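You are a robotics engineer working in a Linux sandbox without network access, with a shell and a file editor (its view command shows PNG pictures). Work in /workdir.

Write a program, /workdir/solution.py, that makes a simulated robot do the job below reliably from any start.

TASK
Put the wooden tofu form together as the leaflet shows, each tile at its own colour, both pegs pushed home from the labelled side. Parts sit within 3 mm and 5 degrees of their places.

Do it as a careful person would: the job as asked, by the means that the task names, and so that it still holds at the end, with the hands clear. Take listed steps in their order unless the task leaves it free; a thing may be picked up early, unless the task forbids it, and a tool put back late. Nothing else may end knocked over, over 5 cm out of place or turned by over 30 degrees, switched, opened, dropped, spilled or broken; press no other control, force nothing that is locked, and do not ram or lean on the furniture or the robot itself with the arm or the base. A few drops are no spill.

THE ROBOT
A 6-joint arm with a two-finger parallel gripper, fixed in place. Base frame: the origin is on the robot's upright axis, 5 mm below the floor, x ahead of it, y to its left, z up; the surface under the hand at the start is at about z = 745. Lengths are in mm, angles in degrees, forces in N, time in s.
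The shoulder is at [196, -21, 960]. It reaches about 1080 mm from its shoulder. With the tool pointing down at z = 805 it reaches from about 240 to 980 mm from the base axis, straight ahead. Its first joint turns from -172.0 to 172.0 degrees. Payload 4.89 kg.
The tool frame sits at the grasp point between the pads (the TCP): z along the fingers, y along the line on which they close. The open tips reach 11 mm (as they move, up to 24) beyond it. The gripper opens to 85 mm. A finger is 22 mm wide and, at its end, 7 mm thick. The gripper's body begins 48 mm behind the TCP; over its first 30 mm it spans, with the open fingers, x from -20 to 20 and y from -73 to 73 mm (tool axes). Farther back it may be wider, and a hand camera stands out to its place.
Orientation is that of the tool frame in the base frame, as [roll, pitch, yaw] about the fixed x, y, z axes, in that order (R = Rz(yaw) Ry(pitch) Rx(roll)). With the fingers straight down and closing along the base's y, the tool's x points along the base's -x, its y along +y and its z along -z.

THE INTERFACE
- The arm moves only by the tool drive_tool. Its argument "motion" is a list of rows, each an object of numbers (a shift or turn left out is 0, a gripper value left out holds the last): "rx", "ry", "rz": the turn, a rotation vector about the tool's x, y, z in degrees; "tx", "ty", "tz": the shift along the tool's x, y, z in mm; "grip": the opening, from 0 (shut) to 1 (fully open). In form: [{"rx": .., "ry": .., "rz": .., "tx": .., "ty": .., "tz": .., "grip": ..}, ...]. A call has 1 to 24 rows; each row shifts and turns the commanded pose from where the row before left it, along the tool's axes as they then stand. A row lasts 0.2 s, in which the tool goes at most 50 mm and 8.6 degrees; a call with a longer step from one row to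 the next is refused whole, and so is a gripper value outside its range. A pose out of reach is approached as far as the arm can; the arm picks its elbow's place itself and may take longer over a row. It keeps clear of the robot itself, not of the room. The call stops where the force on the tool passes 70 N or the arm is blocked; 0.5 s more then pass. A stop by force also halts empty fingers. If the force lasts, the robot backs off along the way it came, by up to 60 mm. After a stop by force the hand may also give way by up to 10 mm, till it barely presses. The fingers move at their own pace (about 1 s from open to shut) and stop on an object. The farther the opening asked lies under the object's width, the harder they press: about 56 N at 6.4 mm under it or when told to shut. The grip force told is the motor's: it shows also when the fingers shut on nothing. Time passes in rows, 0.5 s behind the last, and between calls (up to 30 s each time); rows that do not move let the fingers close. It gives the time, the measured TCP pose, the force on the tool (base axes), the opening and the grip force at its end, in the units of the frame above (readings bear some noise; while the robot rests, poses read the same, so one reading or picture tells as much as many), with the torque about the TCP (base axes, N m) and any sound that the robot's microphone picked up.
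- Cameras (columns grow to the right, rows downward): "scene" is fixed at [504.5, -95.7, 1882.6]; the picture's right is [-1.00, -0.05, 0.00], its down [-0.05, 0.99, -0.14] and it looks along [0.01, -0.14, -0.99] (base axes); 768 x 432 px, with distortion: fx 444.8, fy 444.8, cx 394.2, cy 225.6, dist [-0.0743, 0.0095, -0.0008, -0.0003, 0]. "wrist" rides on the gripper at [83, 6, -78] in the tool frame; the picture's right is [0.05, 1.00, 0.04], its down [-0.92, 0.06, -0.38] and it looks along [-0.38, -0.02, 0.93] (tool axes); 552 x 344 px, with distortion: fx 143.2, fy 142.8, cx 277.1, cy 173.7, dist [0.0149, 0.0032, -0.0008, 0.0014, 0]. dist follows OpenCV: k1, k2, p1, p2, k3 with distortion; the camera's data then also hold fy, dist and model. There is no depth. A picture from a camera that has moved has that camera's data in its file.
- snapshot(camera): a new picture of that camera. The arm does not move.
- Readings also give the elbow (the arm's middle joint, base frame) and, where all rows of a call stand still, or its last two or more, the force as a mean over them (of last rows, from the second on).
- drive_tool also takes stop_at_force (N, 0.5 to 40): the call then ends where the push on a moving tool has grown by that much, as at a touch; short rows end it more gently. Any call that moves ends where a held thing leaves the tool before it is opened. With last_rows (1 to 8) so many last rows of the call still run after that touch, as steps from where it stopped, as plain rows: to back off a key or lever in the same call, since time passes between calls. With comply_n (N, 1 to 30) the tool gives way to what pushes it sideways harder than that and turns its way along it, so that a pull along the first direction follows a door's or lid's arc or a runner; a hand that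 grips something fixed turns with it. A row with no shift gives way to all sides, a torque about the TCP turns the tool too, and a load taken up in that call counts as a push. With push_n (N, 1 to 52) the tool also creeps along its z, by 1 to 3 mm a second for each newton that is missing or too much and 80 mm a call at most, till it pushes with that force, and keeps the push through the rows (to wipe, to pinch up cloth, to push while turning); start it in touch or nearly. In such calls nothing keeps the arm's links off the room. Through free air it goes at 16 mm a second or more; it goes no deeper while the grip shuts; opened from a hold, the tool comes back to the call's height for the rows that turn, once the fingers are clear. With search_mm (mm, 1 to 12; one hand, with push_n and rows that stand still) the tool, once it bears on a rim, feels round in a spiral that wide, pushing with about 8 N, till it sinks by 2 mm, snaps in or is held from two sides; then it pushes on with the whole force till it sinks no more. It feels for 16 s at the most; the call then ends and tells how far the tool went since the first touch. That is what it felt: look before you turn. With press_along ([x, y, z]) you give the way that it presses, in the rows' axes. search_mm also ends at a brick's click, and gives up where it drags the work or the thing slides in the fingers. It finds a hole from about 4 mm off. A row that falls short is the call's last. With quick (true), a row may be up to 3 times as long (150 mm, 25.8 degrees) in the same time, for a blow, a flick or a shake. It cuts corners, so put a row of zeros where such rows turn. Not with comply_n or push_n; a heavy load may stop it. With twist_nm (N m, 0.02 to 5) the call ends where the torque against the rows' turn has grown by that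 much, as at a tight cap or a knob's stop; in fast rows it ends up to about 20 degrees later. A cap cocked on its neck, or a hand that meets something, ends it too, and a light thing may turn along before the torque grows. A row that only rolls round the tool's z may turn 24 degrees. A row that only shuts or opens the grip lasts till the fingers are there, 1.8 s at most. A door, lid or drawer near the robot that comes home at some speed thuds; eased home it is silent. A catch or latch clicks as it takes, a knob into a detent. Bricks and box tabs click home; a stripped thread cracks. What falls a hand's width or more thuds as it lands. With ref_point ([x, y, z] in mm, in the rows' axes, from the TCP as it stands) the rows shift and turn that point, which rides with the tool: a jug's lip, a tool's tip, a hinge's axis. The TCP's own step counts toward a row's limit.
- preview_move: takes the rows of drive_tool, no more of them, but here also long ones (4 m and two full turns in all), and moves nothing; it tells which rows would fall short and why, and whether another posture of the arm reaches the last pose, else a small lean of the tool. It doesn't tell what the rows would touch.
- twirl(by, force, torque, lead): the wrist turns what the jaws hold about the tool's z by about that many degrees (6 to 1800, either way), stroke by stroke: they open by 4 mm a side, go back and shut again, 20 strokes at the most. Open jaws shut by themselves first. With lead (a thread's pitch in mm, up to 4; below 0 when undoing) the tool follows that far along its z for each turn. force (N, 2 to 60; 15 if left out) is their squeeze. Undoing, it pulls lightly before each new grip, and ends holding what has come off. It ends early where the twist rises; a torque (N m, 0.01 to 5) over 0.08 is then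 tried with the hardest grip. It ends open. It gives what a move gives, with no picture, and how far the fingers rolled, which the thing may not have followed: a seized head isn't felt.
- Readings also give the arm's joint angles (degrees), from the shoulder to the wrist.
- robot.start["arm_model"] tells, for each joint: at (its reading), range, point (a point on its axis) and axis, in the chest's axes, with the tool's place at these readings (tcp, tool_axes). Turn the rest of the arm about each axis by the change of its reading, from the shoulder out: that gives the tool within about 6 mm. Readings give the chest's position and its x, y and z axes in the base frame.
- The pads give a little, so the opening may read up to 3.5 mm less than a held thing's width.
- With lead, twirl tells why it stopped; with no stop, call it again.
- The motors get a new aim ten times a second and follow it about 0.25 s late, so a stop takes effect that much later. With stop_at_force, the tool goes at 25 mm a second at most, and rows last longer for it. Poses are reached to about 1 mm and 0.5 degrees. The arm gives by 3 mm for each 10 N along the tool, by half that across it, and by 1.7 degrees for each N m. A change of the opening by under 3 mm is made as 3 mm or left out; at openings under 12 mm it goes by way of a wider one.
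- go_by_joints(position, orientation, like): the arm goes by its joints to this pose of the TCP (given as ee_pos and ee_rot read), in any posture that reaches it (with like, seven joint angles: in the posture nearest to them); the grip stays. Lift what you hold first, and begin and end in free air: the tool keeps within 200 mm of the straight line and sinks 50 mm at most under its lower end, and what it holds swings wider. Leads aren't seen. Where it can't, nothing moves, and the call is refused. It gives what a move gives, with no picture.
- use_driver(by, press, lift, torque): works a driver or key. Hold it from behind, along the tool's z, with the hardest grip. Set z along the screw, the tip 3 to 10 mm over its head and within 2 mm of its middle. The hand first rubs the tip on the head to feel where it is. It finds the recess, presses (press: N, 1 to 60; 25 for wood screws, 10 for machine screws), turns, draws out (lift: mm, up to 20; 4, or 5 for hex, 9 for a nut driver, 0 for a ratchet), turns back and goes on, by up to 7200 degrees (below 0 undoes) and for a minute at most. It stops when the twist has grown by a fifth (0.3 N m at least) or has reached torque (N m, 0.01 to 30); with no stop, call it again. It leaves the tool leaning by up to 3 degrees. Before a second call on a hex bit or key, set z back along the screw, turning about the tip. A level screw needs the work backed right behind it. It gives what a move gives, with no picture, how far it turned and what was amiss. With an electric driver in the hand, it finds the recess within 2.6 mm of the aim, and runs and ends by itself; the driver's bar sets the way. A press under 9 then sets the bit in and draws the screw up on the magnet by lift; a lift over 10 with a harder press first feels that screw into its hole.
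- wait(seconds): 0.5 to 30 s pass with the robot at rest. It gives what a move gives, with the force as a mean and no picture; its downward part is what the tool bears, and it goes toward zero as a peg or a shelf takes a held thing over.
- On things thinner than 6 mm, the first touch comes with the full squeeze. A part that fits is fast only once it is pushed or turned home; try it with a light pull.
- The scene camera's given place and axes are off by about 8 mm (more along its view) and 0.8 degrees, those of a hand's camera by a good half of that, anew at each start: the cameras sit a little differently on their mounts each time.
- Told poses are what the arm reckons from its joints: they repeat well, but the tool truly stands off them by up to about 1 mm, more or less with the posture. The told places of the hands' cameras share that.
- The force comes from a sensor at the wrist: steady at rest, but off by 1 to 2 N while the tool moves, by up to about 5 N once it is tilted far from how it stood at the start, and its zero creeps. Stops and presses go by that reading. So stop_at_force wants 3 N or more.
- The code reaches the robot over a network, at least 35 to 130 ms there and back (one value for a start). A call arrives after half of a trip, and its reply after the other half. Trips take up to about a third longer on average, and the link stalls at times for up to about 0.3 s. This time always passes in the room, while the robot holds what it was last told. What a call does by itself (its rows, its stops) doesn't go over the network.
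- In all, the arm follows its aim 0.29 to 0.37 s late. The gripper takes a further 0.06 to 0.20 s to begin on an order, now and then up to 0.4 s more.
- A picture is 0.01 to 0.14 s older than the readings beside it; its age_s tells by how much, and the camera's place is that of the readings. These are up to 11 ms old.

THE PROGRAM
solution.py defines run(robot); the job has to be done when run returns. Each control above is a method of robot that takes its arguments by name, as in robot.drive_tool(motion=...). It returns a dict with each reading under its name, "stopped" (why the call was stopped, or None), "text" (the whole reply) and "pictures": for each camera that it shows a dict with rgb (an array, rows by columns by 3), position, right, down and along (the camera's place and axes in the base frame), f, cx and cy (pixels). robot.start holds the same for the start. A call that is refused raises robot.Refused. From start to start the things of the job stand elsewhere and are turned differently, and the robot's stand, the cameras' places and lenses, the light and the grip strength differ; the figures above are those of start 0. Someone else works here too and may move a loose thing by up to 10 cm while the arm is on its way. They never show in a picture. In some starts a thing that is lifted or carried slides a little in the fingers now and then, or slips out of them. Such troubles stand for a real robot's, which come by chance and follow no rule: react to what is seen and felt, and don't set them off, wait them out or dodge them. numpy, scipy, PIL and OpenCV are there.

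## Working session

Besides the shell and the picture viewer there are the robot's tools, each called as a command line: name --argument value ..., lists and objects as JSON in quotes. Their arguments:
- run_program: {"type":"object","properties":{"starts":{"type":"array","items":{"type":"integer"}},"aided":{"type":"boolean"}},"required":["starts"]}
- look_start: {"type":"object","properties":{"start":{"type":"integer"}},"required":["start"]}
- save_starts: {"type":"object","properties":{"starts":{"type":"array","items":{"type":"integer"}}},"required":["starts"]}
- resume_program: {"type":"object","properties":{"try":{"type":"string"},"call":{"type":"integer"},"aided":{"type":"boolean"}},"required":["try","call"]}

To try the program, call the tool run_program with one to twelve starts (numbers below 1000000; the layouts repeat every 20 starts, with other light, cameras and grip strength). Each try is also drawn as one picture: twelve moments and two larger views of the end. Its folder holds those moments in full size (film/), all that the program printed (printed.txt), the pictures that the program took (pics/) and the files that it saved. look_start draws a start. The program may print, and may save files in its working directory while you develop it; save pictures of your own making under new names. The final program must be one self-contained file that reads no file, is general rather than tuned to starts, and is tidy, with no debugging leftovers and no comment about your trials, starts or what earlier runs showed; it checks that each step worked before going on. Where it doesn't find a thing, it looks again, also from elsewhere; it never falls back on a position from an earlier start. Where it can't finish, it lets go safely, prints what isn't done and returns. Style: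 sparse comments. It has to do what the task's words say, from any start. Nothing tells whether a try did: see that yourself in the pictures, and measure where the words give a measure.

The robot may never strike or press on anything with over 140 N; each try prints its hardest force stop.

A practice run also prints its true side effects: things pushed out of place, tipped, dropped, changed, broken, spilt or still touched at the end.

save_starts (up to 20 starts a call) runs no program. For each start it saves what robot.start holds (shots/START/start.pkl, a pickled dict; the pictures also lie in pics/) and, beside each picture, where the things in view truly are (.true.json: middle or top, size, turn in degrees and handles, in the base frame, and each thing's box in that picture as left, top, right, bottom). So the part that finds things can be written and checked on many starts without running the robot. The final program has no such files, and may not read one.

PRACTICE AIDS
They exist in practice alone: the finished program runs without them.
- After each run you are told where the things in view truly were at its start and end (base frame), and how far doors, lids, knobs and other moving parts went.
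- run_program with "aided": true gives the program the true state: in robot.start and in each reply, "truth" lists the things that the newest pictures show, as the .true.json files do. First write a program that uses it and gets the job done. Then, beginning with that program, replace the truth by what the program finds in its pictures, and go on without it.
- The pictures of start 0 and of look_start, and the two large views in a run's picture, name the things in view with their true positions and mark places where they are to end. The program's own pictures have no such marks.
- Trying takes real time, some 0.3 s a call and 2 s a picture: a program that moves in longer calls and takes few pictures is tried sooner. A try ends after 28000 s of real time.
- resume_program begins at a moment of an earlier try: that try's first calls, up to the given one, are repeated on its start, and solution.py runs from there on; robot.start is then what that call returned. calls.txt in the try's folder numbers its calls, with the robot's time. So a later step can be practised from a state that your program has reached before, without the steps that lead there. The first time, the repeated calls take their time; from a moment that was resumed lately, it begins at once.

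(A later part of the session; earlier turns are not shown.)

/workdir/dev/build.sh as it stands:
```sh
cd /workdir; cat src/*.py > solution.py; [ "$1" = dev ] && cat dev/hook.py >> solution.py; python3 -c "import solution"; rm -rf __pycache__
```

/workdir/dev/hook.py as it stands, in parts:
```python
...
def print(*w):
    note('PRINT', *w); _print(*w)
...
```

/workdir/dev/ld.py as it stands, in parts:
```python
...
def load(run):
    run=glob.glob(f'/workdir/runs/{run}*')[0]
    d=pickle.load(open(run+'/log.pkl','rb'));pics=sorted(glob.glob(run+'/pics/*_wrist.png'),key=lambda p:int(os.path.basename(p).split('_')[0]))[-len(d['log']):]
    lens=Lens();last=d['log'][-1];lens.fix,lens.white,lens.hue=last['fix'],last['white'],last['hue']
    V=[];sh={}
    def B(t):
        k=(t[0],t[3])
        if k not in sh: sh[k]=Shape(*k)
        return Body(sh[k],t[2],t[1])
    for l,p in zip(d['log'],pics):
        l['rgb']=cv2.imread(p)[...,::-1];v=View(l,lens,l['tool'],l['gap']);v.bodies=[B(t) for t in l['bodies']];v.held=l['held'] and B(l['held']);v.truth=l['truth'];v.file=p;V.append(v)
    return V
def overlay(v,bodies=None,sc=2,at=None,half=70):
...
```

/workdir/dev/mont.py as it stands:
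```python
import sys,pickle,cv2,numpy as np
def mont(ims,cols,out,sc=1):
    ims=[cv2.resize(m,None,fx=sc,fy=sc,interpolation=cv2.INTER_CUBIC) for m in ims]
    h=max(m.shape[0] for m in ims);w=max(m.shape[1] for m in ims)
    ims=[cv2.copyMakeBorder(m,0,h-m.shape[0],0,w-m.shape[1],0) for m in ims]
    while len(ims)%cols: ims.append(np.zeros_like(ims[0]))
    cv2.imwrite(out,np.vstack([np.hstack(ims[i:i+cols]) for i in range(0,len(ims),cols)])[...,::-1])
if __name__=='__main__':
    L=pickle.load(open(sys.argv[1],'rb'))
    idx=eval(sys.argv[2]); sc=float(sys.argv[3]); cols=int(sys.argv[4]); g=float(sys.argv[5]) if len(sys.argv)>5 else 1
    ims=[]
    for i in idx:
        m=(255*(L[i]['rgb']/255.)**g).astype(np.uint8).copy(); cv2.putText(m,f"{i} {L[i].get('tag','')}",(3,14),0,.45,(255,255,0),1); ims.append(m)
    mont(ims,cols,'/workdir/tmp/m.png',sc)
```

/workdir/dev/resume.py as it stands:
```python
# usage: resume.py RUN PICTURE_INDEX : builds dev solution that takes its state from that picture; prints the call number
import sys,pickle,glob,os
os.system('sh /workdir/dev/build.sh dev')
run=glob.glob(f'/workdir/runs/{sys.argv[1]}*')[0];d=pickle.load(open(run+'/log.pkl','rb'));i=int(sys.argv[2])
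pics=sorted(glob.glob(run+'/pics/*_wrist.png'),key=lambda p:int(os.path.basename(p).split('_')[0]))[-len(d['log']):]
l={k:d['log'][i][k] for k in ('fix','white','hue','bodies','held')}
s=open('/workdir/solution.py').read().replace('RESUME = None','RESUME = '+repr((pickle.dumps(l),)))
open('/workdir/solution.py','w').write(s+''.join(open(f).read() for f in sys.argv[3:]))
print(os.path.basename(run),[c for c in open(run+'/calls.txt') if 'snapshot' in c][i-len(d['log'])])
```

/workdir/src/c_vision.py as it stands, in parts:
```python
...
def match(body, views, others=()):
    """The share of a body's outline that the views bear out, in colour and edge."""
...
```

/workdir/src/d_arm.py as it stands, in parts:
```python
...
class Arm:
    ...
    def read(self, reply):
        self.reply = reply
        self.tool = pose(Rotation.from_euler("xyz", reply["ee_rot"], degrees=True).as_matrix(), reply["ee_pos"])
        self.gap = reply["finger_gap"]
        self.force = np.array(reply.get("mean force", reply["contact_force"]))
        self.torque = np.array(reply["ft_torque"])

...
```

View /workdir/tmp/a.png

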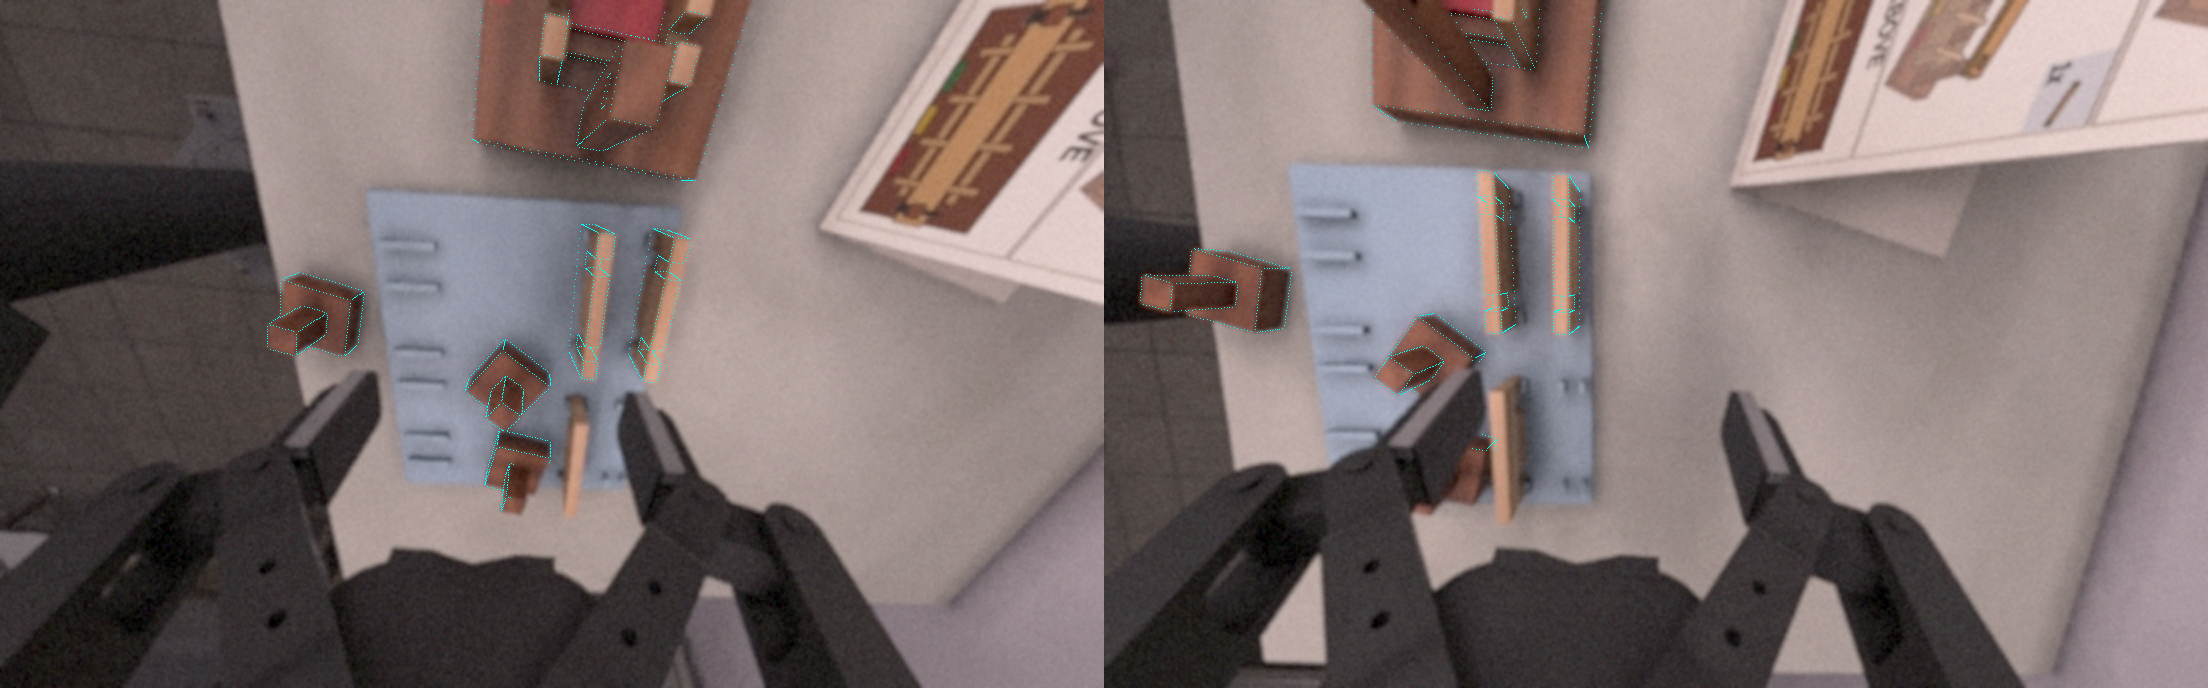

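View /workdir/tmp/b.png

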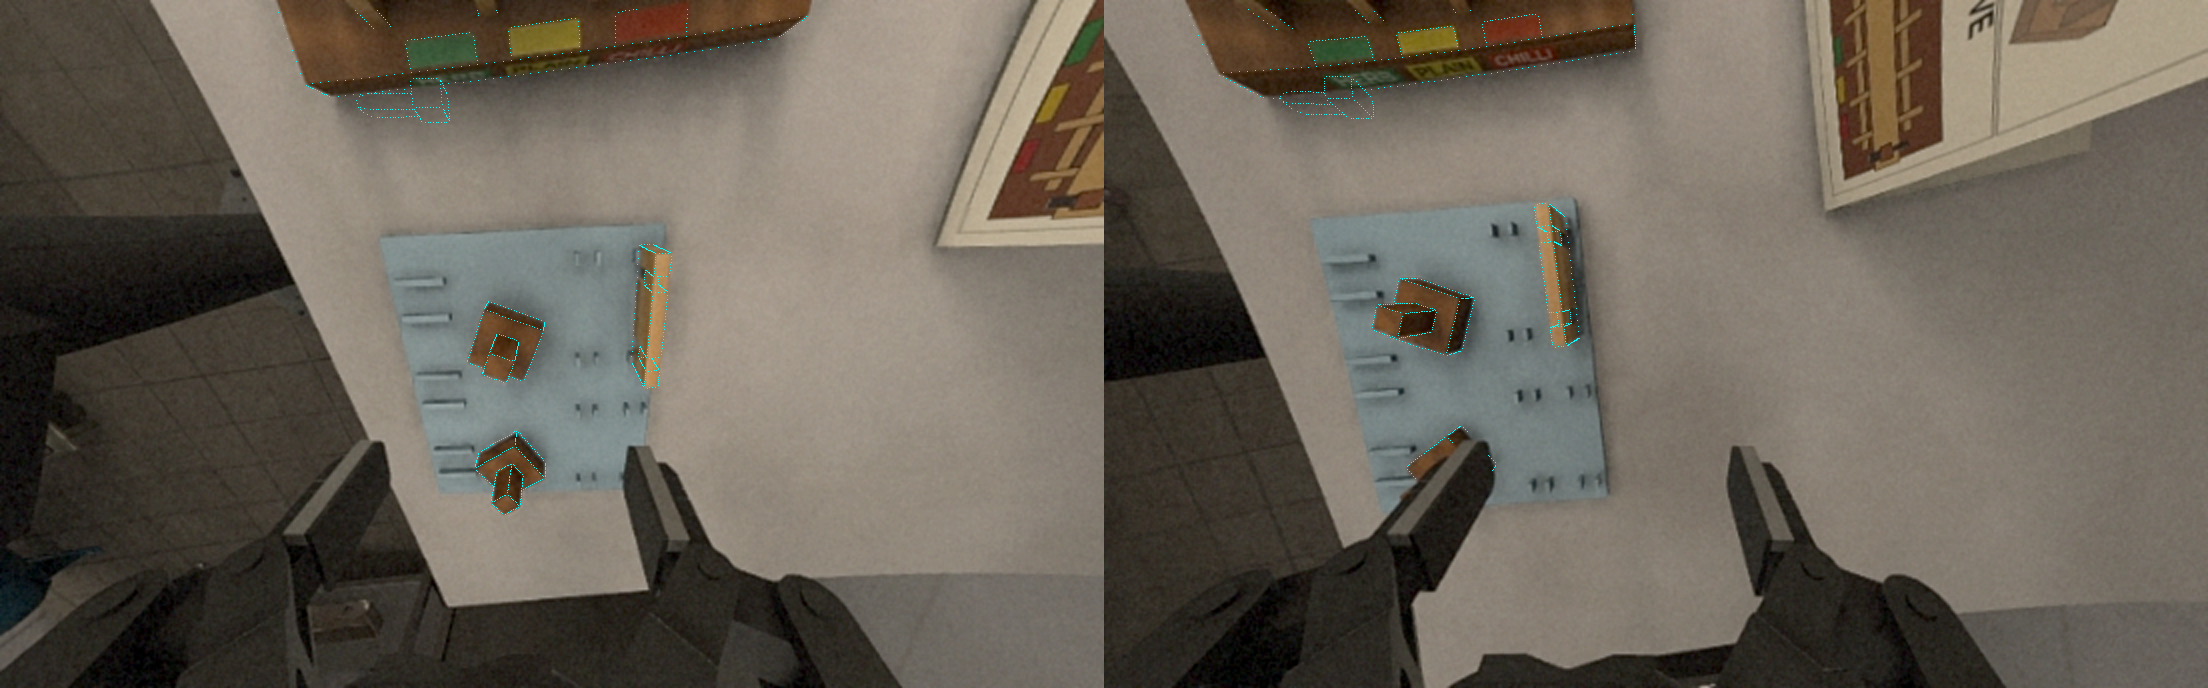

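```bash
cd /workdir; python3 - <<'E'
import re,glob
import numpy as np
for f in sorted(glob.glob('runs/01[12]_start*/notes.txt')):
    cur=''
    for l in open(f):
        m=re.match(r'(\d+)s p(\d+) (\w.*)',l)
        if m and not m.group(3).startswith(('stock','PRINT','stopped','SOUND')): cur=m.group(3)
        if ' held ' in l and '|' in l:
            i=int(l.split('held')[1].split()[0]); p=l.split('|')[i+1]
            v=np.array(re.search(r'\[(.*)\]',p).group(1).split(),float)
            if abs(v).max()>1.3: print(f[5:16],l.split()[0],l.split()[1],cur,i,p.strip())
        if 'slipped' in l or 'SOUND' in l: print(f[5:16],l.strip()[:150])
E
```

```text
Traceback (most recent call last):
  File "<stdin>", line 9, in <module>
ValueError: invalid literal for int() with base 10: 'True'
```

```bash
cd /workdir && sed -n 25,50p runs/012_start7/notes.txt | cut -c1-150; echo; grep -n "locking peg" runs/012_start7/notes.txt; awk '/locking peg/{f=1} f' runs/012_start7/notes.txt | cut -c1-110 | head -70
```

```text
216s p54   at grasp [-0.31 0.43 0.09 -0.1 -0.1 -0.23]
219s p54   gap 10.30 10.55 96.40 [-0.11 0.24 0.44]
226s p55   held 0 | 0.88 [-0.19 0.32 -0. -0. -0.04] | 0.89 [-0.19 0.32 -0.2 -0.06 -0.03] | 0.89 [-0.18 0.32 -0.21 -0.1 -0.03] | 0.89 [-0.18 0.32 -0.21
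226s p55   base 0.68 0.88 [ 0.2 0.12 -0. -0.11]
234s p56   held 0 | 0.92 [-0.02 -0.01 -0. 0. -0.02] | 0.92 [-0.03 -0.02 -0.23 -0.01 -0.02] | 0.92 [-0.03 -0.01 -0.23 -0.03 -0.02] | 0.92 [-0.03 -0.01 
234s p56   base 0.92 0.89 [ 0.04 -0.55 0.25 0.02]
237s p56   aligned [-0.13 -0.19 11.76] [-0.05 0.61 17.51] [0. 0.]
241s p56   feel 0 [-0.14 -0.18 3.2 ] [-0.12 0.24 0.44] [ 0.2 0.3 -0.1] [-0.03 0.03 0.03]
243s p56   seated [-0.46 -0.33 0.23] [-0.45 0.08 -0.21] [0.3 0.5 0.6] [-0.12 0.01 0. ]
255s p58   base 0.92 0.94 [-0.14 0.22 -0.03 0.06]
255s p58   inspect 0.94 [-0.41 0.11 0.21 -0.15 0.05 -0.17] [vs truth [ 0.19 -0.32 0.99] y0.1 t0/0]
255s p58 green tile
260s p60   seen 0.96 13.01 -0.84 [ 0.43 -0.49 2.55 -0.6 -5.53 -0.25]
260s p60   plan 2.22 67.15 [ 0. 0. 27.31] 0.00
271s p61   pre-grasp 1.00 [vs truth [ 0.32 -0.38 0.7 ] y0.3 t9/9]
279s p61   at grasp [ -3.77 -15.12 -103.16 0.34 -6.51 0.03]
279s p61 PRINT green tile: the fingers met something beside the part
279s p61 green tile
285s p63   seen 0.99 0.00 5.40 [-0.84 -0.05 -0.34 8.53 3.59 -0.22]
285s p63   plan 2.22 67.15 [ 0. 0. 27.31] 0.00
294s p64   pre-grasp 0.87 [vs truth [-0.06 -0.5 0.95] y0.7 t0/9]
298s p64   at grasp [-0.16 -0. -0.57 -0.2 0.2 0.45]
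301s p64   gap 0.00 51.15 80.30 [-0.05 -4.15 13.33]
304s p64 PRINT green tile: the fingers didn't close on the part
304s p64 green tile
311s p66   seen 0.26 0.00 2.24 [ 1.9 8.83 -3.72 0. 0. -1.67]

218:1011s p143 locking peg
338:1176s p179 PRINT locking peg: the peg doesn't go in
1011s p143 locking peg
1017s p145   seen 1.00 0.00 8.82 [ 0.03 -0.1 -0.19 0. -0. 0.08]
1017s p145   plan 1.06 32.88 [ 0. -24.26 30.52] 0.00
1027s p146   pre-grasp 1.00 [vs truth [0.69 0.13 0.18] y-0.6 t0/0]
1031s p146   at grasp [-0.51 0.02 0.91 0.2 -0.1 -0.11]
1033s p146   gap 16.80 16.88 96.40 [0.64 0.48 0.26]
1041s p147   held 0 | 0.90 [-0.43 0.27 -0. 0. 0.02] | 0.89 [-0.11 0.25 -0.5 -0. 0.03] | 0.90 [-0.23 0.26 -0.38
1041s p147   base 0.86 0.91 [-0.02 0.26 0.01 -0.15]
1047s p147   touch -0.18 [0.3 0.3 0.5]
1051s p148   held 0 | 0.90 [ 0. 0.02 0. -0. -0.04] | 0.89 [ 0.03 0.01 -0.04 -0.01 -0.04] | 0.90 [ 0.27 0. -0.3
1051s p148   base 0.83 0.77 [ 0.11 -0.17 0.08 0.18]
1054s p148   aligned [ 0.05 -43.66 -0.02]
1056s p148   pushed [ 0.39 -33.19 -0.39] [-1.9 0.1 -1.2] True
1056s p149   held 0 | 0.89 [-0.05 0.01 0. -0. -0.01] | 0.89 [-0.14 0.02 0.16 -0. -0.01] | 0.89 [-0.74 0.06 0.9
1056s p149   base 0.75 0.85 [ 0.3 -0.13 0.1 0.03]
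1056s p149   seen [ 0.07 -33.02 -0.5 ]
1058s p150   held 0 | 0.86 [ 0. 0. 0. -0. -0.03] | 0.84 [-0.14 0.01 0.21 -0.01 -0.02] | 0.84 [-0.64 0.03 0.82 
1058s p150   base 0.69 0.72 [-0.94 -4.81 -0.09 1.92]
1065s p150   aligned [ -0.37 -43.77 0.66]
1066s p150   pushed [ -0.85 -41.07 0.39] [ 0.1 0.4 -1.3] True
1066s p151   held 0 | 0.86 [-0.02 0.01 0. -0. -0.02] | 0.86 [-0.15 0.02 0.21 -0. -0.02] | 0.86 [-0.72 0.05 0.9
1066s p151   base 0.71 0.72 [-1.33 -2.96 -0.08 1.27]
1066s p151   seen [ 0.32 -35.14 0.47]
1068s p152   held 0 | 0.89 [-0. -0. 0. -0. -0.01] | 0.88 [-0.14 0. 0.21 -0. -0. ] | 0.85 [-0.56 0.02 0.72 -0.1
1068s p152   base 0.83 0.83 [-0.29 0.04 -0.09 0.04]
1072s p152   aligned [ -0.14 -43.17 -0.8 ]
1074s p152   pushed [ 0.21 -35.21 -0.19] [ 0.2 1.2 -0.6] True
1074s p153   held 0 | 0.91 [ 0.02 0.01 0. -0. -0.02] | 0.91 [-0.14 0.02 0.24 -0.01 -0.01] | 0.90 [-0.69 0.05 0
1074s p153   base 0.76 0.74 [ 0.09 0.02 -0.02 0.01]
1074s p153   seen [ 0.11 -35.19 -0.17]
1075s p154   held 0 | 0.89 [ 0.03 -0.01 0. -0. 0. ] | 0.89 [-0.02 -0.01 0.07 -0.01 0.01] | 0.90 [ 0.12 -0.01 -
1075s p154   base 0.84 0.79 [ 0.13 -0.16 -0.02 -0.01]
1078s p154   aligned [ -0.13 -43.72 0.95]
1080s p154   pushed [ 0.09 -34.53 0.17] [-0.8 0. -1. ] True
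1080s p155   held 0 | 0.90 [-0.03 0.01 0. -0. -0.02] | 0.90 [-0.15 0.01 0.19 -0.01 -0.01] | 0.90 [-0.75 0.04 0
1080s p155   base 0.76 0.84 [0.07 0.44 0.02 0.05]
1080s p155   seen [ 0.01 -34.88 0.15]
1082s p156   held 0 | 0.89 [ 0.04 0. 0. -0. 0. ] | 0.89 [ 0.03 0.01 0.02 -0.02 0. ] | 0.90 [ 0.03 0.01 -0.07 -
1082s p156   base 0.84 0.79 [-0.08 -0.67 0.08 0.03]
1083s p156   aligned [ -0.07 -43.77 -1.25]
1085s p156   pushed [ 0.44 -34.04 -0.54] [-0.4 -0.4 -1.1] True
1085s p157   held 0 | 0.92 [-0.05 -0.01 0. -0. 0.01] | 0.92 [-0.15 -0. 0.16 -0. 0.01] | 0.91 [-0.71 0.02 0.84 
1085s p157   base 0.76 0.81 [-0.08 -0.06 -0.08 -0.02]
1085s p157   seen [ 0.52 -34.07 -0.47]
1089s p158   held 0 | 0.89 [ 0.07 -0. 0. -0. 0.01] | 0.89 [ 0.02 -0.01 0.06 -0.01 0.03] | 0.89 [ 0.15 -0.01 -0
1089s p158   base 0.86 0.90 [-0.12 0.07 0.01 -0.09]
1095s p158   touch -0.10 [ 0.5 0.3 -0.1]
1099s p159   held 0 | 0.88 [-0.02 -0.01 0. -0. 0. ] | 0.89 [-0.15 -0. 0.22 -0. 0. ] | 0.88 [-0.48 0.01 0.6 -0.
1099s p159   base 0.83 0.77 [ 0.2 -0.08 -0.02 0.14]
1100s p159   aligned [ 0.07 -42.7 0.1 ]
1102s p159   pushed [ 0.26 -33.47 -0.09] [-1.7 0.1 -1.5] True
1102s p160   held 0 | 0.91 [-0.01 0.01 0. -0. -0.01] | 0.91 [-0.16 0.02 0.24 -0. -0.01] | 0.90 [-0.79 0.05 1.0
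1102s p160   base 0.77 0.83 [ 0.19 0.25 0.02 -0.02]
1102s p160   seen [ 0.08 -33.76 -0.11]
1104s p161   held 0 | 0.86 [-0. 0. 0. -0. -0.01] | 0.86 [-0.17 0.01 0.27 -0. -0. ] | 0.78 [-0.83 0.04 1.09 -0.
1104s p161   base 0.81 0.69 [-0.99 -3.32 0.03 1.21]
1106s p161   aligned [ -0.21 -43.74 0.54]
1109s p161   pushed [ 0.24 -33.23 -0.06] [-1.1 0.4 -1.2] True
1109s p162   held 0 | 0.91 [-0. -0.01 0. -0. 0.01] | 0.91 [-0.17 -0. 0.25 0. 0.01] | 0.90 [-0.77 0.03 1.02 -0.
1109s p162   base 0.76 0.89 [-0.21 0.26 0.07 0.03]
1109s p162   seen [ 0.44 -33.42 -0.14]
1110s p163   held 0 | 0.86 [ 0. -0. 0. -0. 0.01] | 0.82 [-0.14 -0. 0.23 -0. 0.02] | 0.80 [-0.76 0.03 1.01 -0.1
1110s p163   base 0.84 0.76 [-0.19 -1.1 -0.07 0.5 ]
1112s p163   aligned [ -0.13 -44.31 -0.47]
1114s p163   pushed [ 0.12 -34.19 -0.37] [-1. -0.3 -1.6] True
1114s p164   held 0 | 0.92 [-0. 0. 0. -0. -0.01] | 0.92 [-0.16 0.01 0.25 -0. 0. ] | 0.91 [-0.75 0.03 0.99 -0.2
1114s p164   base 0.77 0.83 [-0.2 0.26 0.06 -0.02]
1114s p164   seen [ 0.32 -34.48 -0.44]
1116s p165   held 0 | 0.87 [-0. -0.01 0. -0. 0.01] | 0.87 [-0.18 -0. 0.27 -0. 0.01] | 0.81 [-1.14 0.05 1.5 -0.
1116s p165   base 0.83 0.76 [-0.17 -1.35 -0.06 0.4 ]
```

```bash
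cd /workdir && cat > dev/slides.py <<'E'
import re,glob,sys
import numpy as np
for f in sorted(glob.glob(f'runs/{sys.argv[1]}_start*/notes.txt')):
    cur=''
    for l in open(f):
        m=re.match(r'(\d+)s p(\d+) (\w.*)',l)
        if m and not m.group(3).startswith(('stock','PRINT','stopped','SOUND')): cur=m.group(3)
        if ' held ' in l and '|' in l:
            i=int(l.split('held')[1].split()[0]); p=l.split('|')[i+1]
            v=np.array(re.search(r'\[(.*)\]',p).group(1).split(),float)
            if abs(v).max()>1.3: print(f[5:16],l.split()[0],l.split()[1],cur,i,p.strip())
        if 'slipped' in l or 'SOUND' in l: print(f[5:16],l.strip()[:150])
E
python3 dev/slides.py 012; for s in 5 8 9 35; do echo == $s; awk '/locking peg/{f=1} f' runs/012_start$s/notes.txt | grep -v "held\|grasp\|plan\|gap" | cut -c1-110 | head -34; done
```

```text
012_start1/ 325s p52 PRINT red tile: the part slipped out of the fingers
012_start11 200s p38 mould side 1 0.89 [ 0.04 0.12 3.7 -0.06 0.05]
012_start11 366s p52 red tile 1 0.88 [-0.25 0.05 2.48 0.18 0.14]
012_start3/ 189s p38 mould side 1 0.87 [-0.42 -0.15 4.69 0.19 0.01]
012_start35 501s p97 PRINT yellow tile: the part slipped out of the fingers
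012_start35 564s p111 PRINT yellow tile: the part slipped out of the fingers
012_start35 630s p126 yellow tile 1 0.65 [-0.02 -0.09 1.35 -0.02 -0.02]
012_start35 1005s p168 press block 1 0.64 [-0.03 0.17 6.44 -0.05 0.02]
012_start6/ 283s p40 PRINT red tile: the part slipped out of the fingers
012_start8/ 825s p101 press block 1 0.83 [ 0.26 0.27 4.33 0.05 -0.01]
012_start8/ 897s p109 press block 1 0.76 [ 0.24 0.09 4.17 0.08 -0.03]
012_start8/ 985s p120 press bar 3 0.83 [-0.38 0.38 1.59 4.14 0.01]
== 5
947s p112 locking peg
952s p114   seen 1.00 0.00 0.40 [-0.35 0.1 0.88 -0. 0. 0.15]
977s p116   base 0.86 0.93 [ 0.02 0.19 0.08 -0.1 ]
984s p116   touch -0.53 [ 0.2 -0.5 0.4]
988s p117   base 0.88 0.89 [-0.02 0.05 0.05 0.07]
991s p117   aligned [ -0.24 -42.67 0.06]
994s p117   pushed [ -0.25 -27.38 -0.52] [-0.9 -2. -0.6] False
994s p118   base 0.89 0.90 [-0.65 1.65 0.14 -0.62]
994s p118   seen [ 0.4 -30.37 -0.66]
998s p118   pushed [-1.14 -9.29 -0.5 ] [-0.4 -1.2 -0.4] False
998s p119   base 0.92 0.68 [-1.27 8.71 -0.06 -3.44]
998s p119   seen [ -0.39 -25.84 -0.45]
1002s p119   pushed [-1.09 1.77 -0.11] [-1.6 -4.4 -0.1] False
1002s p120   base 0.86 0.69 [-1.29 14. 0.03 -4.54]
1002s p120   seen [ -0.92 -22.97 -0.14]
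1012s p122   base 0.84 0.90 [-0.22 0.08 -0.27 0.01]
1012s p122   inspect 0.22 [-0.13 -4.42 -2.13 -0.08 1.21 2.49] [vs truth [ 4.56 18.96 -2.5 ] y-2.2 t1/0]
1012s p122 locking peg
1017s p124   seen 1.00 0.00 8.65 [ 0.42 0.52 0.92 0. 0. -0.19]
1047s p126   base 0.84 0.90 [ 0.26 -0.04 0.05 0.19]
1053s p126   touch -0.10 [ 0. -1. -0.1]
1057s p127   base 0.83 0.86 [ 0.18 -0.3 0.16 -0.17]
1059s p127   aligned [ -0.2 -42.42 -0.03]
1062s p127   pushed [ -0.04 -28.06 -0.01] [-0.1 -1.4 -2.6] False
1062s p128   base 0.86 0.88 [-0.26 2.1 0.1 0.8 ]
1062s p128   seen [ 0.23 -31.95 -0.11]
1064s p129   base 0.65 0.72 [-0.55 -5.41 0.04 -2.21]
1069s p129   aligned [ -0.18 -42.39 0.79]
1072s p129   pushed [ -0.16 -26.98 1.29] [ 1.1 -1.8 -5.2] False
1072s p130   base 0.86 0.82 [-0.29 2.69 0.09 0.89]
1072s p130   seen [ 0.13 -31.73 1.19]
1073s p131   base 0.67 0.75 [ 0.12 -5.46 -0.08 -2.23]
1077s p131   aligned [ 0.23 -41.53 -0.34]
1080s p131   pushed [ 0.04 -27.34 -0.32] [-0.3 -3.1 0. ] False
== 8
1010s p123 locking peg
1015s p125   seen 1.00 3.07 -0.07 [-0.68 -0. 0.16 -0.98 2.91 -1.12]
1050s p127   base 0.88 0.88 [-0.23 0.15 -0.05 0.09]
1057s p127   touch 0.28 [ 0.7 0.3 -0.1]
1061s p128   base 0.84 0.89 [ 0.38 -0.29 0.1 -0.05]
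1064s p128   aligned [ -0.08 -38.01 0.27]
1068s p128   pushed [ 0.17 -24.02 -0.32] [-0.4 3.7 -1.4] False
1068s p129   base 0.82 0.90 [-0.21 -0.08 0.14 0.08]
1068s p129   seen [ 0.38 -23.92 -0.49]
1071s p129   pushed [ 0.3 -9.87 -0.4 ] [-0.8 3.6 -1.6] False
1071s p130   base 0.82 0.82 [0.16 0.12 0.06 0.01]
1071s p130   seen [ 0.38 -9.95 -0.45]
1074s p130   pushed [ 0.15 1.5 -0.46] [-0.5 3.8 -1.4] False
1074s p131   base 0.73 0.88 [-0.13 0.59 -0.05 -0.32]
1074s p131   seen [ 0.16 0.34 -0.38]
1086s p133   base 0.81 0.90 [-0.4 0.6 -0.2 -0.1]
1086s p133   inspect 0.93 [ 0.42 -0.25 0.18 0.18 -0.35 0.16] [vs truth [ 0.27 -0.28 0.85] y0.6 t0/0]
1086s p133 locking peg
1091s p135   seen 1.00 0.00 8.45 [-0.29 0.14 1.47 0. 0. -0.39]
1117s p137   base 0.84 0.90 [ 0.31 -0.2 0.08 0.02]
1124s p137   touch 0.50 [ 0.5 0.4 -0.6]
1128s p138   base 0.83 0.87 [-0.14 -0.09 0.03 -0. ]
1132s p138   aligned [ -0.32 -38.52 0.13]
1135s p138   pushed [ -0.52 -24.08 -0.15] [-1.2 3.3 -1.6] False
1135s p139   base 0.85 0.86 [-0.22 0.12 0.13 0.03]
1135s p139   seen [ -0.49 -24.17 -0.26]
1138s p139   pushed [ -0.37 -11.15 -0.07] [-1.6 3.7 -1.1] False
1138s p140   base 0.84 0.88 [ 0.2 -0.16 -0.11 -0.03]
1138s p140   seen [ -0.6 -10.75 0.08]
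1141s p140   pushed [-0.55 -0.11 -0.03] [-2.4 2.6 -0.8] False
1141s p141   base 0.84 0.90 [-0.05 0.23 -0.05 0.07]
1141s p141   seen [-0.47 -0.56 0. ]
1153s p143   base 0.80 0.90 [ 0.15 0.15 0.02 -0.02]
1153s p143   inspect 0.90 [ 0.04 -0.67 -0.72 0.28 0.4 -0.83] [vs truth [-0.21 -0.14 -0.03] y-0.3 t1/1]
== 9
959s p118 locking peg
964s p120   seen 1.00 0.00 0.23 [ 0.37 -0.62 -0.39 -0. -0. 0.23]
994s p122   base 0.82 0.82 [0. 0.13 0.04 0.05]
1001s p122   touch 0.74 [-0.2 -0.5 1. ]
1005s p123   base 0.85 0.84 [ 0.16 -0.25 0.28 -0.01]
1007s p123   aligned [ -0.07 -40.21 -0.11]
1010s p123   pushed [ 0.03 -27.04 -0.49] [ 1.6 -2.8 -0.9] True
1010s p124   base 0.85 0.92 [-0.14 0.26 -0.1 0.07]
1010s p124   seen [ 0.15 -27.19 -0.4 ]
1014s p124   pushed [ -0.04 -12.36 -0.97] [-4.2 1.1 0.8] False
1014s p125   base 0.82 0.83 [ 0.34 -0.22 0.09 -0.05]
1014s p125   seen [ -0.4 -12.26 -1.05]
1016s p125   pushed [-0.72 -0.11 -1.55] [-4.6 1.8 0.8] False
1016s p126   base 0.74 0.90 [ 0.08 0.15 -0.01 -0.04]
1016s p126   seen [-0.66 -0.3 -1.52]
1028s p128   base 0.87 0.85 [-0.5 0.18 -0.11 0.03]
1028s p128   inspect 0.95 [-0.32 -0.34 -1.01 -0.34 0.08 0.44] [vs truth [ 0.78 0.11 -0.17] y0.2 t0/1]
1028s p128 locking peg
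1033s p130   seen 1.00 0.00 8.38 [ 0.26 0.51 -0.5 -0. 0. -0.08]
1058s p132   base 0.88 0.90 [ 0.21 -0.24 -0.14 -0.02]
1065s p132   touch 0.56 [ 0.3 -0.7 0.3]
1068s p133   base 0.86 0.89 [-0.21 0.02 -0.01 -0.1 ]
1074s p133   aligned [ -0.01 -40.03 -0.35]
1077s p133   pushed [ 0.05 -27.39 -0.24] [ 1.3 -2.3 -0.7] True
1077s p134   base 0.86 0.87 [0.08 0.24 0.3 0. ]
1077s p134   seen [ -0.18 -27.61 -0.54]
1081s p134   pushed [ -0.15 -12.49 -0.51] [-3. 1.7 -0.1] False
1081s p135   base 0.87 0.89 [-0.06 -0.4 -0.13 -0.01]
1081s p135   seen [ -0.11 -12.05 -0.37]
1084s p135   pushed [-0.18 -1.02 -0.96] [-3.4 1.6 0.4] False
1084s p136   base 0.86 0.89 [0.01 0.31 0.04 0.04]
1084s p136   seen [-0.23 -1.42 -1. ]
1095s p138   base 0.79 0.81 [ 0.1 -0.47 0.03 0.03]
1095s p138   inspect 0.93 [ 0.1 -1.71 -0.76 -0.26 -0.22 -0.44] [vs truth [-0.49 -0.56 -0.87] y0.2 t0/0]
== 35
1154s p185 locking peg
1159s p187   seen 0.99 0.00 -0.64 [ 0.27 0.77 -1.37 0. -0. 0.17]
1183s p189   base 0.76 0.84 [ 0.01 -0.06 0.02 0.2 ]
1190s p189   touch -0.70 [0.2 0.6 1.2]
1194s p190   base 0.77 0.72 [ 0.19 0.19 0.21 -0.09]
1198s p190   aligned [ 0.16 -38.27 0.05]
1201s p190   pushed [ 0.07 -24.19 -0.33] [2.6 1.6 0.4] False
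1201s p191   base 0.75 0.81 [ 0.28 0.04 0.02 -0.06]
1201s p191   seen [ -0.22 -24.27 -0.36]
1204s p191   pushed [ 0.28 -9.64 -0.13] [ 2.5 1.2 -0.3] False
1204s p192   base 0.83 0.77 [-0.17 0.08 0.12 0.07]
1204s p192   seen [ 0.8 -9.45 -0.25]
1207s p192   pushed [ 0.06 1.73 -0.43] [3.6 2. 0.4] False
1207s p193   base 0.90 0.65 [-0.35 0.94 0.13 -0.48]
1207s p193   seen [-0.04 -0.21 -0.57]
1217s p195   base 0.79 0.83 [-0.23 -0.11 -0.11 -0.01]
1217s p195   inspect 0.67 [-0.3 0.47 -0.3 -0.3 1.54 0.55] [vs truth [-0.35 0.13 0.18] y0.1 t2/0]
1217s p195 locking peg
1223s p197   seen 0.99 19.90 1.02 [ 0.42 0.21 1.29 -1.38 0.77 0.62]
1252s p199   base 0.83 0.82 [ 0.17 0.17 -0.26 0.01]
1259s p199   touch -0.43 [0.3 0.6 1.5]
1262s p200   base 0.83 0.86 [-0.18 0.23 0.22 -0.02]
1265s p200   aligned [ 0.16 -39.09 0.25]
1267s p200   pushed [ -0.02 -28.72 -0.36] [-2. -0.9 -0.4] True
1267s p201   base 0.83 0.80 [0.12 0.34 0.03 0.14]
1267s p201   seen [ -0.2 -29.37 -0.38]
1269s p202   base 0.81 0.79 [ 1.22 -6.39 -0.12 -2.7 ]
1275s p202   aligned [ -0.32 -41.08 0.3 ]
1278s p202   pushed [ -1.22 -25.5 0.23] [ 0.4 2.6 -3. ] False
1278s p203   base 0.83 0.83 [-0.76 2.1 0.18 0.8 ]
1278s p203   seen [ -0.39 -29.35 0.05]
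1280s p204   base 0.81 0.79 [-0.63 -5.39 0.03 -2.46]
1285s p204   aligned [ -0.21 -40.39 -0.47]
1288s p204   pushed [ 0.06 -30.54 -0.4 ] [-2.6 -1.5 0.3] True
```

```bash
cd /workdir
awk '$0 ~ / (27[0-9]|28[0-2])\.[0-9]/' runs/012_start7/calls.txt | cut -c1-260 | head; head -3 runs/012_start7/calls.txt | cut -c1-200; sed -n 48,62p runs/012_start7/notes.txt | cut -c1-150; sed -n 112,122p runs/012_start3/notes.txt | cut -c1-150; sed -n 36,46p runs/012_start5/notes.txt | cut -c1-150;  sed -n 188,197p runs/012_start8/notes.txt | cut -c1-150; python3 - <<'E'
exec(open('dev/ld.py').read().split("if __name__")[0])
V=load('012_start7');W=load('012_start3')
mont([overlay(V[60]),overlay(V[61]),overlay(W[79]),overlay(W[81])],2,'tmp/o.png',1)
E
```

```text
160 271.4 s drive_tool
161 271.5 s snapshot
162 272.4 s drive_tool
163 277.9 s drive_tool
164 278.8 s drive_tool
165 281.2 s drive_tool
166 282.9 s drive_tool
167 282.9 s snapshot
1 5.2 s drive_tool
2 5.3 s snapshot
3 7.4 s drive_tool
304s p64 PRINT green tile: the fingers didn't close on the part
304s p64 green tile
311s p66   seen 0.26 0.00 2.24 [ 1.9 8.83 -3.72 0. 0. -1.67]
311s p66 stock [('cross', (0.94)), ('cross', (0.92)), ('cross', (0.89)), ('cross', (0.87)), ('block', (0.99)), ('block', (0.96)), ('block', (0.95)), (
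315s p68   seen 0.97 0.00 1.36 [-0.02 0.1 0.65 -0. -0. -0.24]
315s p68   plan 2.22 67.15 [ 0. 0. 27.31] 0.00
332s p69   pre-grasp 0.98 [vs truth [-0.12 -0.59 1.06] y-0.4 t0/0]
336s p69   at grasp [ 0.02 0.18 0.44 -0.1 -0. 0.22]
338s p69   gap 51.10 51.15 92.30 [0.11 0.11 0.33]
347s p70   held 0 | 0.88 [-0.32 0.28 0. 0. -0.11] | 0.89 [-0.42 0.28 0.17 0.07 -0.12] | 0.88 [-0.6 0.28 0.23 0.53 -0.14] | 0.88 [-0.59 0.28 0.22 0.53 
347s p70   base 0.94 0.88 [ 0.13 0.34 -0.05 -0.05]
352s p71   held 0 | 0.90 [-0.01 -0.04 0. 0. -0.08] | 0.92 [-0.13 -0.01 0.23 0.06 -0.09] | 0.93 [-0.16 -0.02 0.19 0.4 -0.1 ] | 0.93 [-0.16 -0.02 0.19 0
352s p71   base 0.91 0.85 [-0.09 -0.28 0.24 0.08]
353s p71   aligned [-0.17 0.06 51.11] [-0.17 0.06 51.11] [0. 0.]
356s p71   feel 0 [ 0.18 0.22 40.41] [ 0.18 0.22 40.41] [ 0.3 0.3 -0.2] [-0.03 0.02 0. ]
582s p76   inspect 0.92 [ 0.59 1.03 0.36 0.39 -0.4 -0.03] [vs truth [0.19 0.63 1.51] y0.2 t1/1]
582s p76 cross board
588s p78   seen 0.82 0.00 7.85 [-0.27 -0.29 0.15 -0. -0. 0.2 ]
588s p78   plan 2.19 25.69 [47.93 0. 45.63] 0.00
602s p79   pre-grasp 0.95 [vs truth [ 0.17 -0.2 0.67] y-0.2 t0/0]
606s p79   at grasp [ 0.25 -0.24 -15.43 -0.09 -0. -0.14]
606s p79 PRINT cross board: the fingers met something beside the part
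606s p79 cross board
612s p81   seen 0.75 0.00 7.91 [-0.16 0.12 -0.22 -0.01 -0. -0.16]
612s p81   plan 2.19 25.69 [47.93 0. 45.63] 0.00
621s p82   pre-grasp 0.98 [vs truth [ 0.1 -0.28 0.6 ] y-0.3 t0/0]
181s p30 green tile
187s p32   seen 1.00 0.00 0.92 [-0.68 0.33 -0.24 -0. -0. 0.19]
187s p32   plan 2.20 66.22 [ 0. 0. 27.37] 0.00
197s p33   pre-grasp 0.00 [vs truth [26.59 76.39 0.57] y0.6 t0/0]
197s p33 PRINT green tile: the part is no longer where it was
197s p33 green tile
204s p35   seen 0.00 0.00 8.74 [-1.5 3.21 7.82 0. 0. 4.3 ]
204s p35 stock [('cross', (0.94)), ('cross', (0.92)), ('cross', (0.92)), ('cross', (0.9)), ('block', (0.93)), ('block', (0.9)), ('peg', (1.0)), ('peg'
208s p37   seen 1.00 0.00 0.79 [-0. -0.29 0.15 -0. 0. 0.35]
208s p37   plan 2.20 66.22 [ 0. 0. 27.37] 0.00
218s p38   pre-grasp 1.00 [vs truth [-0.09 0.28 0.03] y0.0 t0/0]
920s p111 press bar
926s p113   seen 0.96 0.01 7.55 [-0.12 -0.17 -0.03 0. -0.01 -0.03]
926s p113   plan 0.22 49.71 [-42.14 0. 26.8 ] 0.00
939s p114   pre-grasp 0.00 [vs truth [ 30.38 -22.15 0.17] y1.1 t0/0]
939s p114 PRINT press bar: the part is no longer where it was
939s p114 press bar
946s p116   seen 0.29 0.00 7.19 [-14.93 9.97 -0.39 0. 0.01 -0.73]
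946s p116 stock [('peg', (1.0)), ('peg', (1.0)), ('bar', (0.92))]
951s p118   seen 0.90 0.01 7.32 [ 0. 0. -0.01 -0. -0.01 -0.01]
951s p118   plan 0.22 49.71 [42.14 -0. 26.8 ] 0.00
```

View /workdir/tmp/o.png

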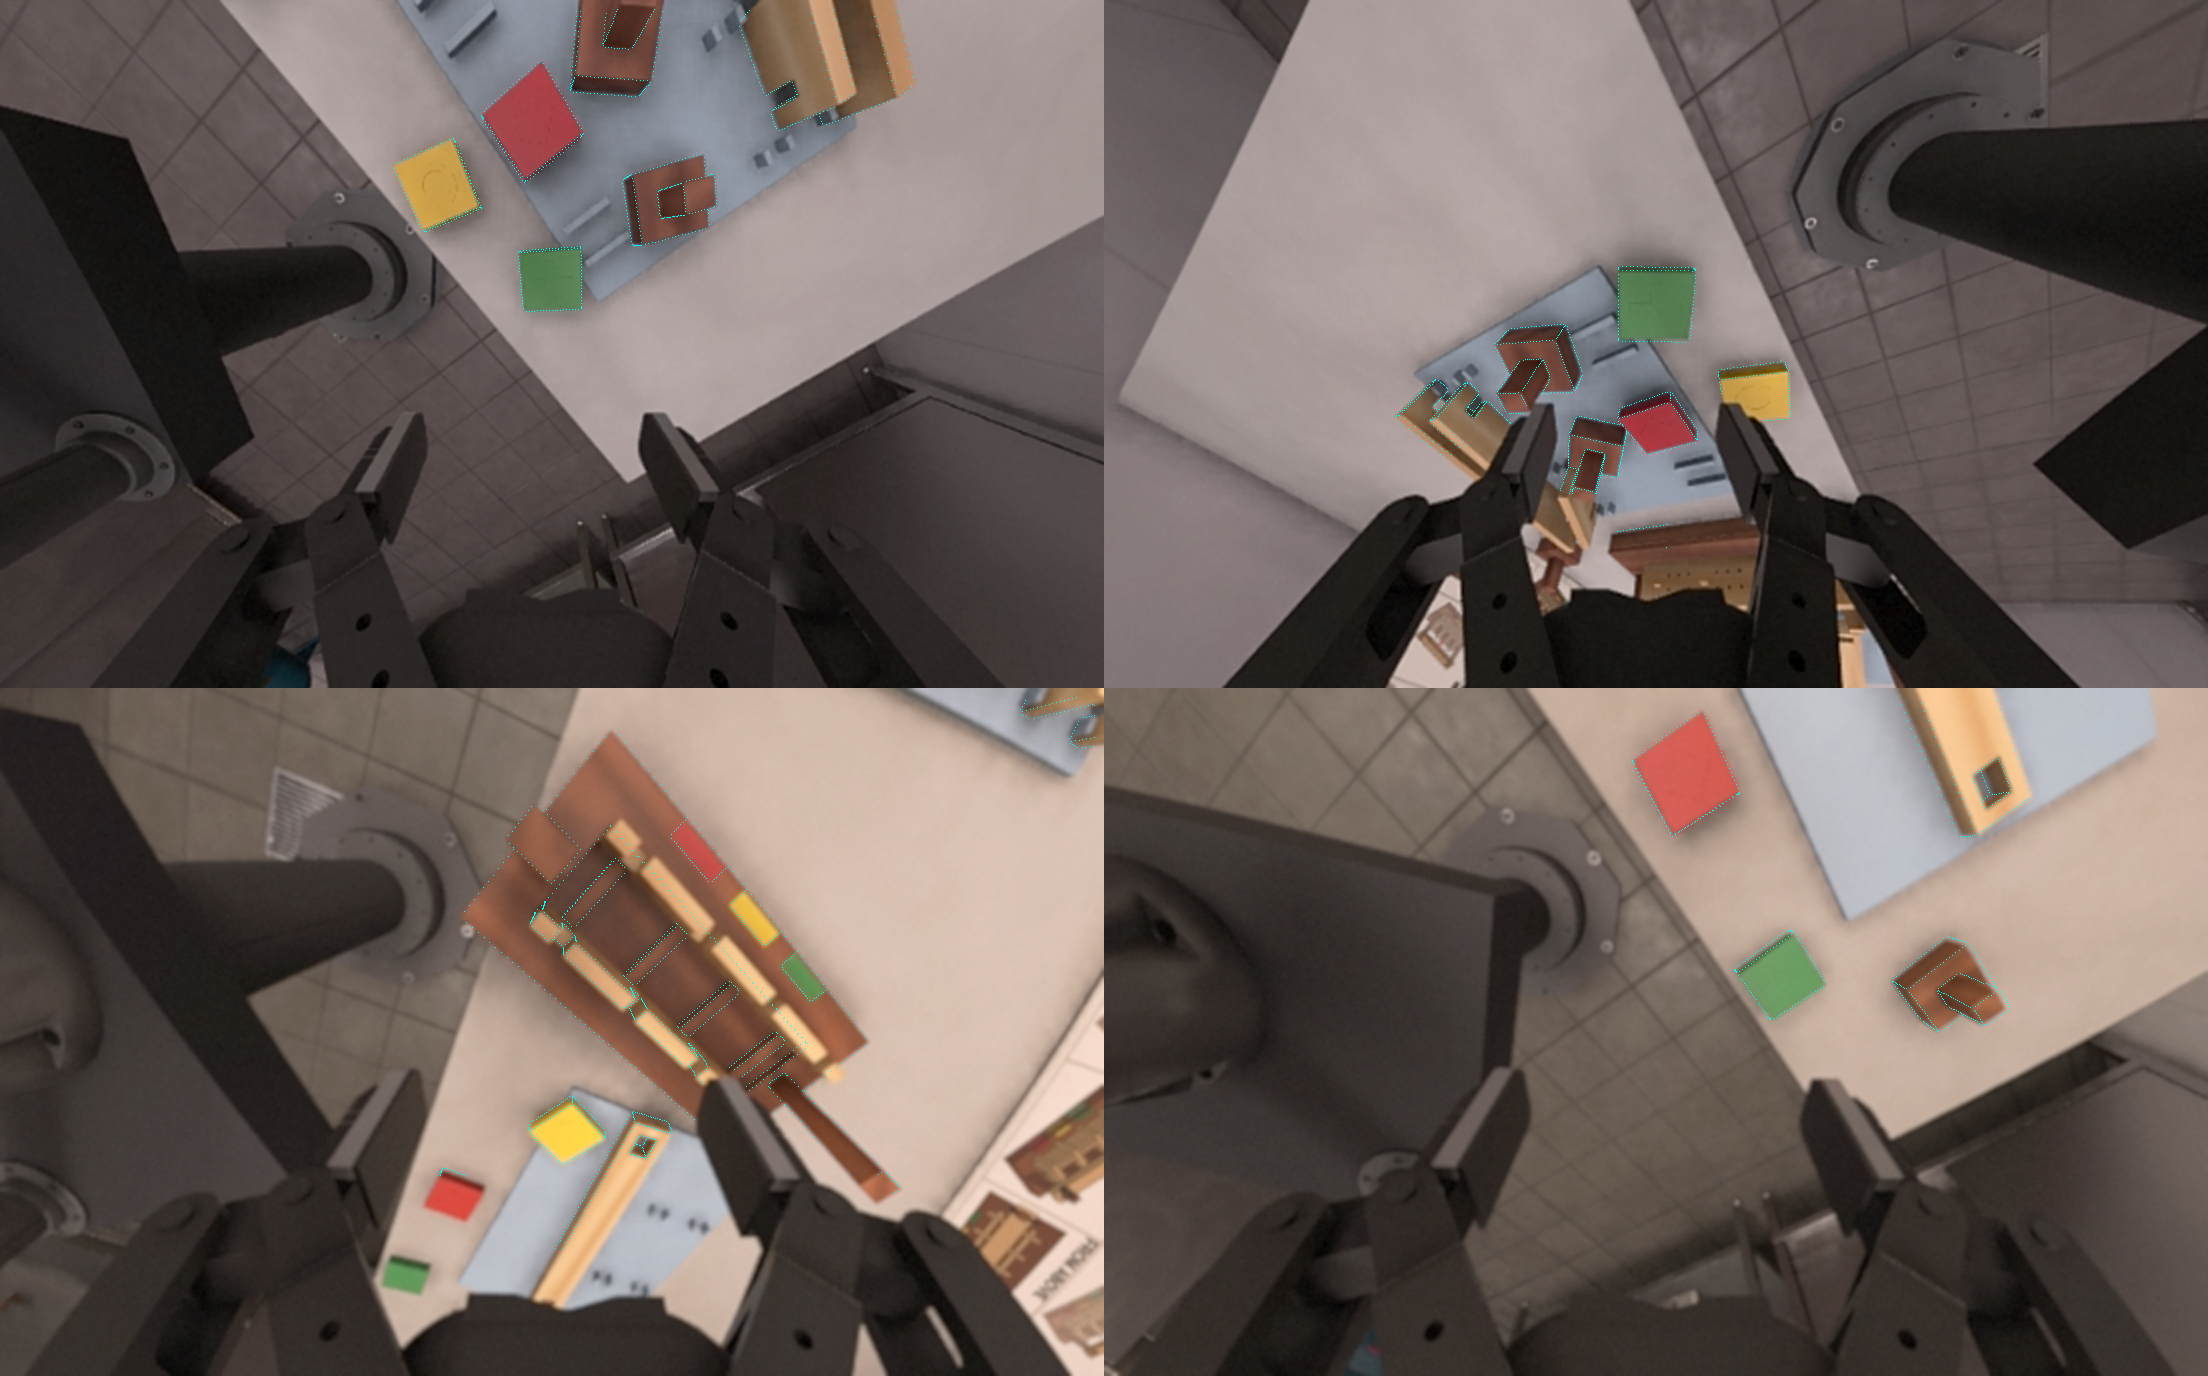

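```bash
cd /workdir && sed -i "s#run=glob.glob(f'/workdir/runs/{run}\*')\[0\]#run=sorted(glob.glob(f'/workdir/runs/{run}*'))[0]#" dev/ld.py && sed -i "s#run=glob.glob(f'/workdir/runs/{sys.argv\[1\]}\*')\[0\]#run=sorted(glob.glob(f'/workdir/runs/{sys.argv[1]}*'))[0]#" dev/resume.py && python3 - <<'E'
exec(open('dev/ld.py').read().split("if __name__")[0])
W=load('012_start3')
c=[b for b in W[79].bodies if b.kind=='cross'][-1].centre
mont([overlay(W[i],None,3,c,90) for i in (77,78,79,80,81,98)],3,'tmp/o.png',1)
for i in (27,78,81): print([(t['name'],t['centre'],t['yaw'],t['tilt']) for t in W[i].truth if 'cross' in t['name']])
E
grep -n "stock" runs/012_start3/notes.txt | cut -c1-250; grep -n "seen" runs/012_start3/notes.txt | cut -c1-100
```

```text
[('cross board', [544.0, -522.0, 768.0], 32.0, 0), ('cross board', [504.0, -506.0, 768.0], 45.0, 0), ('cross board', [438.0, -632.0, 768.0], 45.0, 0), ('cross board', [429.0, -600.0, 768.0], 36.0, 0)]
[('cross board', [699.0, -292.0, 785.0], -50.0, 0), ('cross board', [655.0, -330.0, 785.0], -50.0, 1), ('cross board', [438.0, -632.0, 768.0], 45.0, 0), ('cross board', [429.0, -599.0, 768.0], 36.0, 0)]
[('cross board', [699.0, -292.0, 785.0], -50.0, 0), ('cross board', [655.0, -330.0, 785.0], -50.0, 1), ('cross board', [438.0, -632.0, 768.0], 45.0, 0), ('cross board', [429.0, -599.0, 768.0], 36.0, 0)]
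3:82s p27 stock [('bar', (0.93)), ('side', (0.98)), ('side', (0.95)), ('cross', (0.9)), ('cross', (0.79)), ('block', (0.99)), ('block', (0.99)), ('block', (0.98)), ('peg', (1.0)), ('peg', (0.99)), ('tile', (0.99)), ('tile', (0.96)), ('tile', (0.99)),
135:698s p97 stock [('peg', (0.99)), ('peg', (1.0)), ('bar', (0.91)), ('block', (1.0)), ('block', (0.99)), ('block', (0.96)), ('cross', (0.96))]
5:104s p29   seen 0.98 0.01 8.15 [ 0.02 -0.24 -0.27 0. 0. -0.03]
20:166s p36   seen 0.96 0.01 8.05 [-0.2 0.06 0.09 0. 0.01 0.03]
35:227s p43   seen 0.98 0.00 -0.11 [-0.26 0.14 0.09 0. -0. -0.39]
51:300s p50   seen 1.00 0.00 -0.10 [ 0.22 -0.1 0.66 -0. -0. 0.16]
67:381s p57   seen 0.95 0.00 -1.21 [-0.11 0.35 -0.79 -0. -0. -0.08]
82:450s p64   seen 0.93 0.00 7.62 [-0.07 -0.07 -0.69 -0. -0. -0.09]
99:520s p71   seen 0.95 0.00 7.67 [ 0.02 -0.18 0.2 -0. 0. 0.01]
114:588s p78   seen 0.82 0.00 7.85 [-0.27 -0.29 0.15 -0. -0. 0.2 ]
120:612s p81   seen 0.75 0.00 7.91 [-0.16 0.12 -0.22 -0.01 -0. -0.16]
136:704s p99   seen 0.95 34.61 7.33 [-0.12 0.41 0.21 0.03 0.23 -0.27]
139:708s p101   seen 0.96 34.60 6.96 [-0.2 -0.15 -0.15 0.02 0.12 -0.16]
142:712s p103   seen 0.95 34.74 7.23 [ 0.01 0.07 0.08 -0.15 -0.05 0.19]
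```

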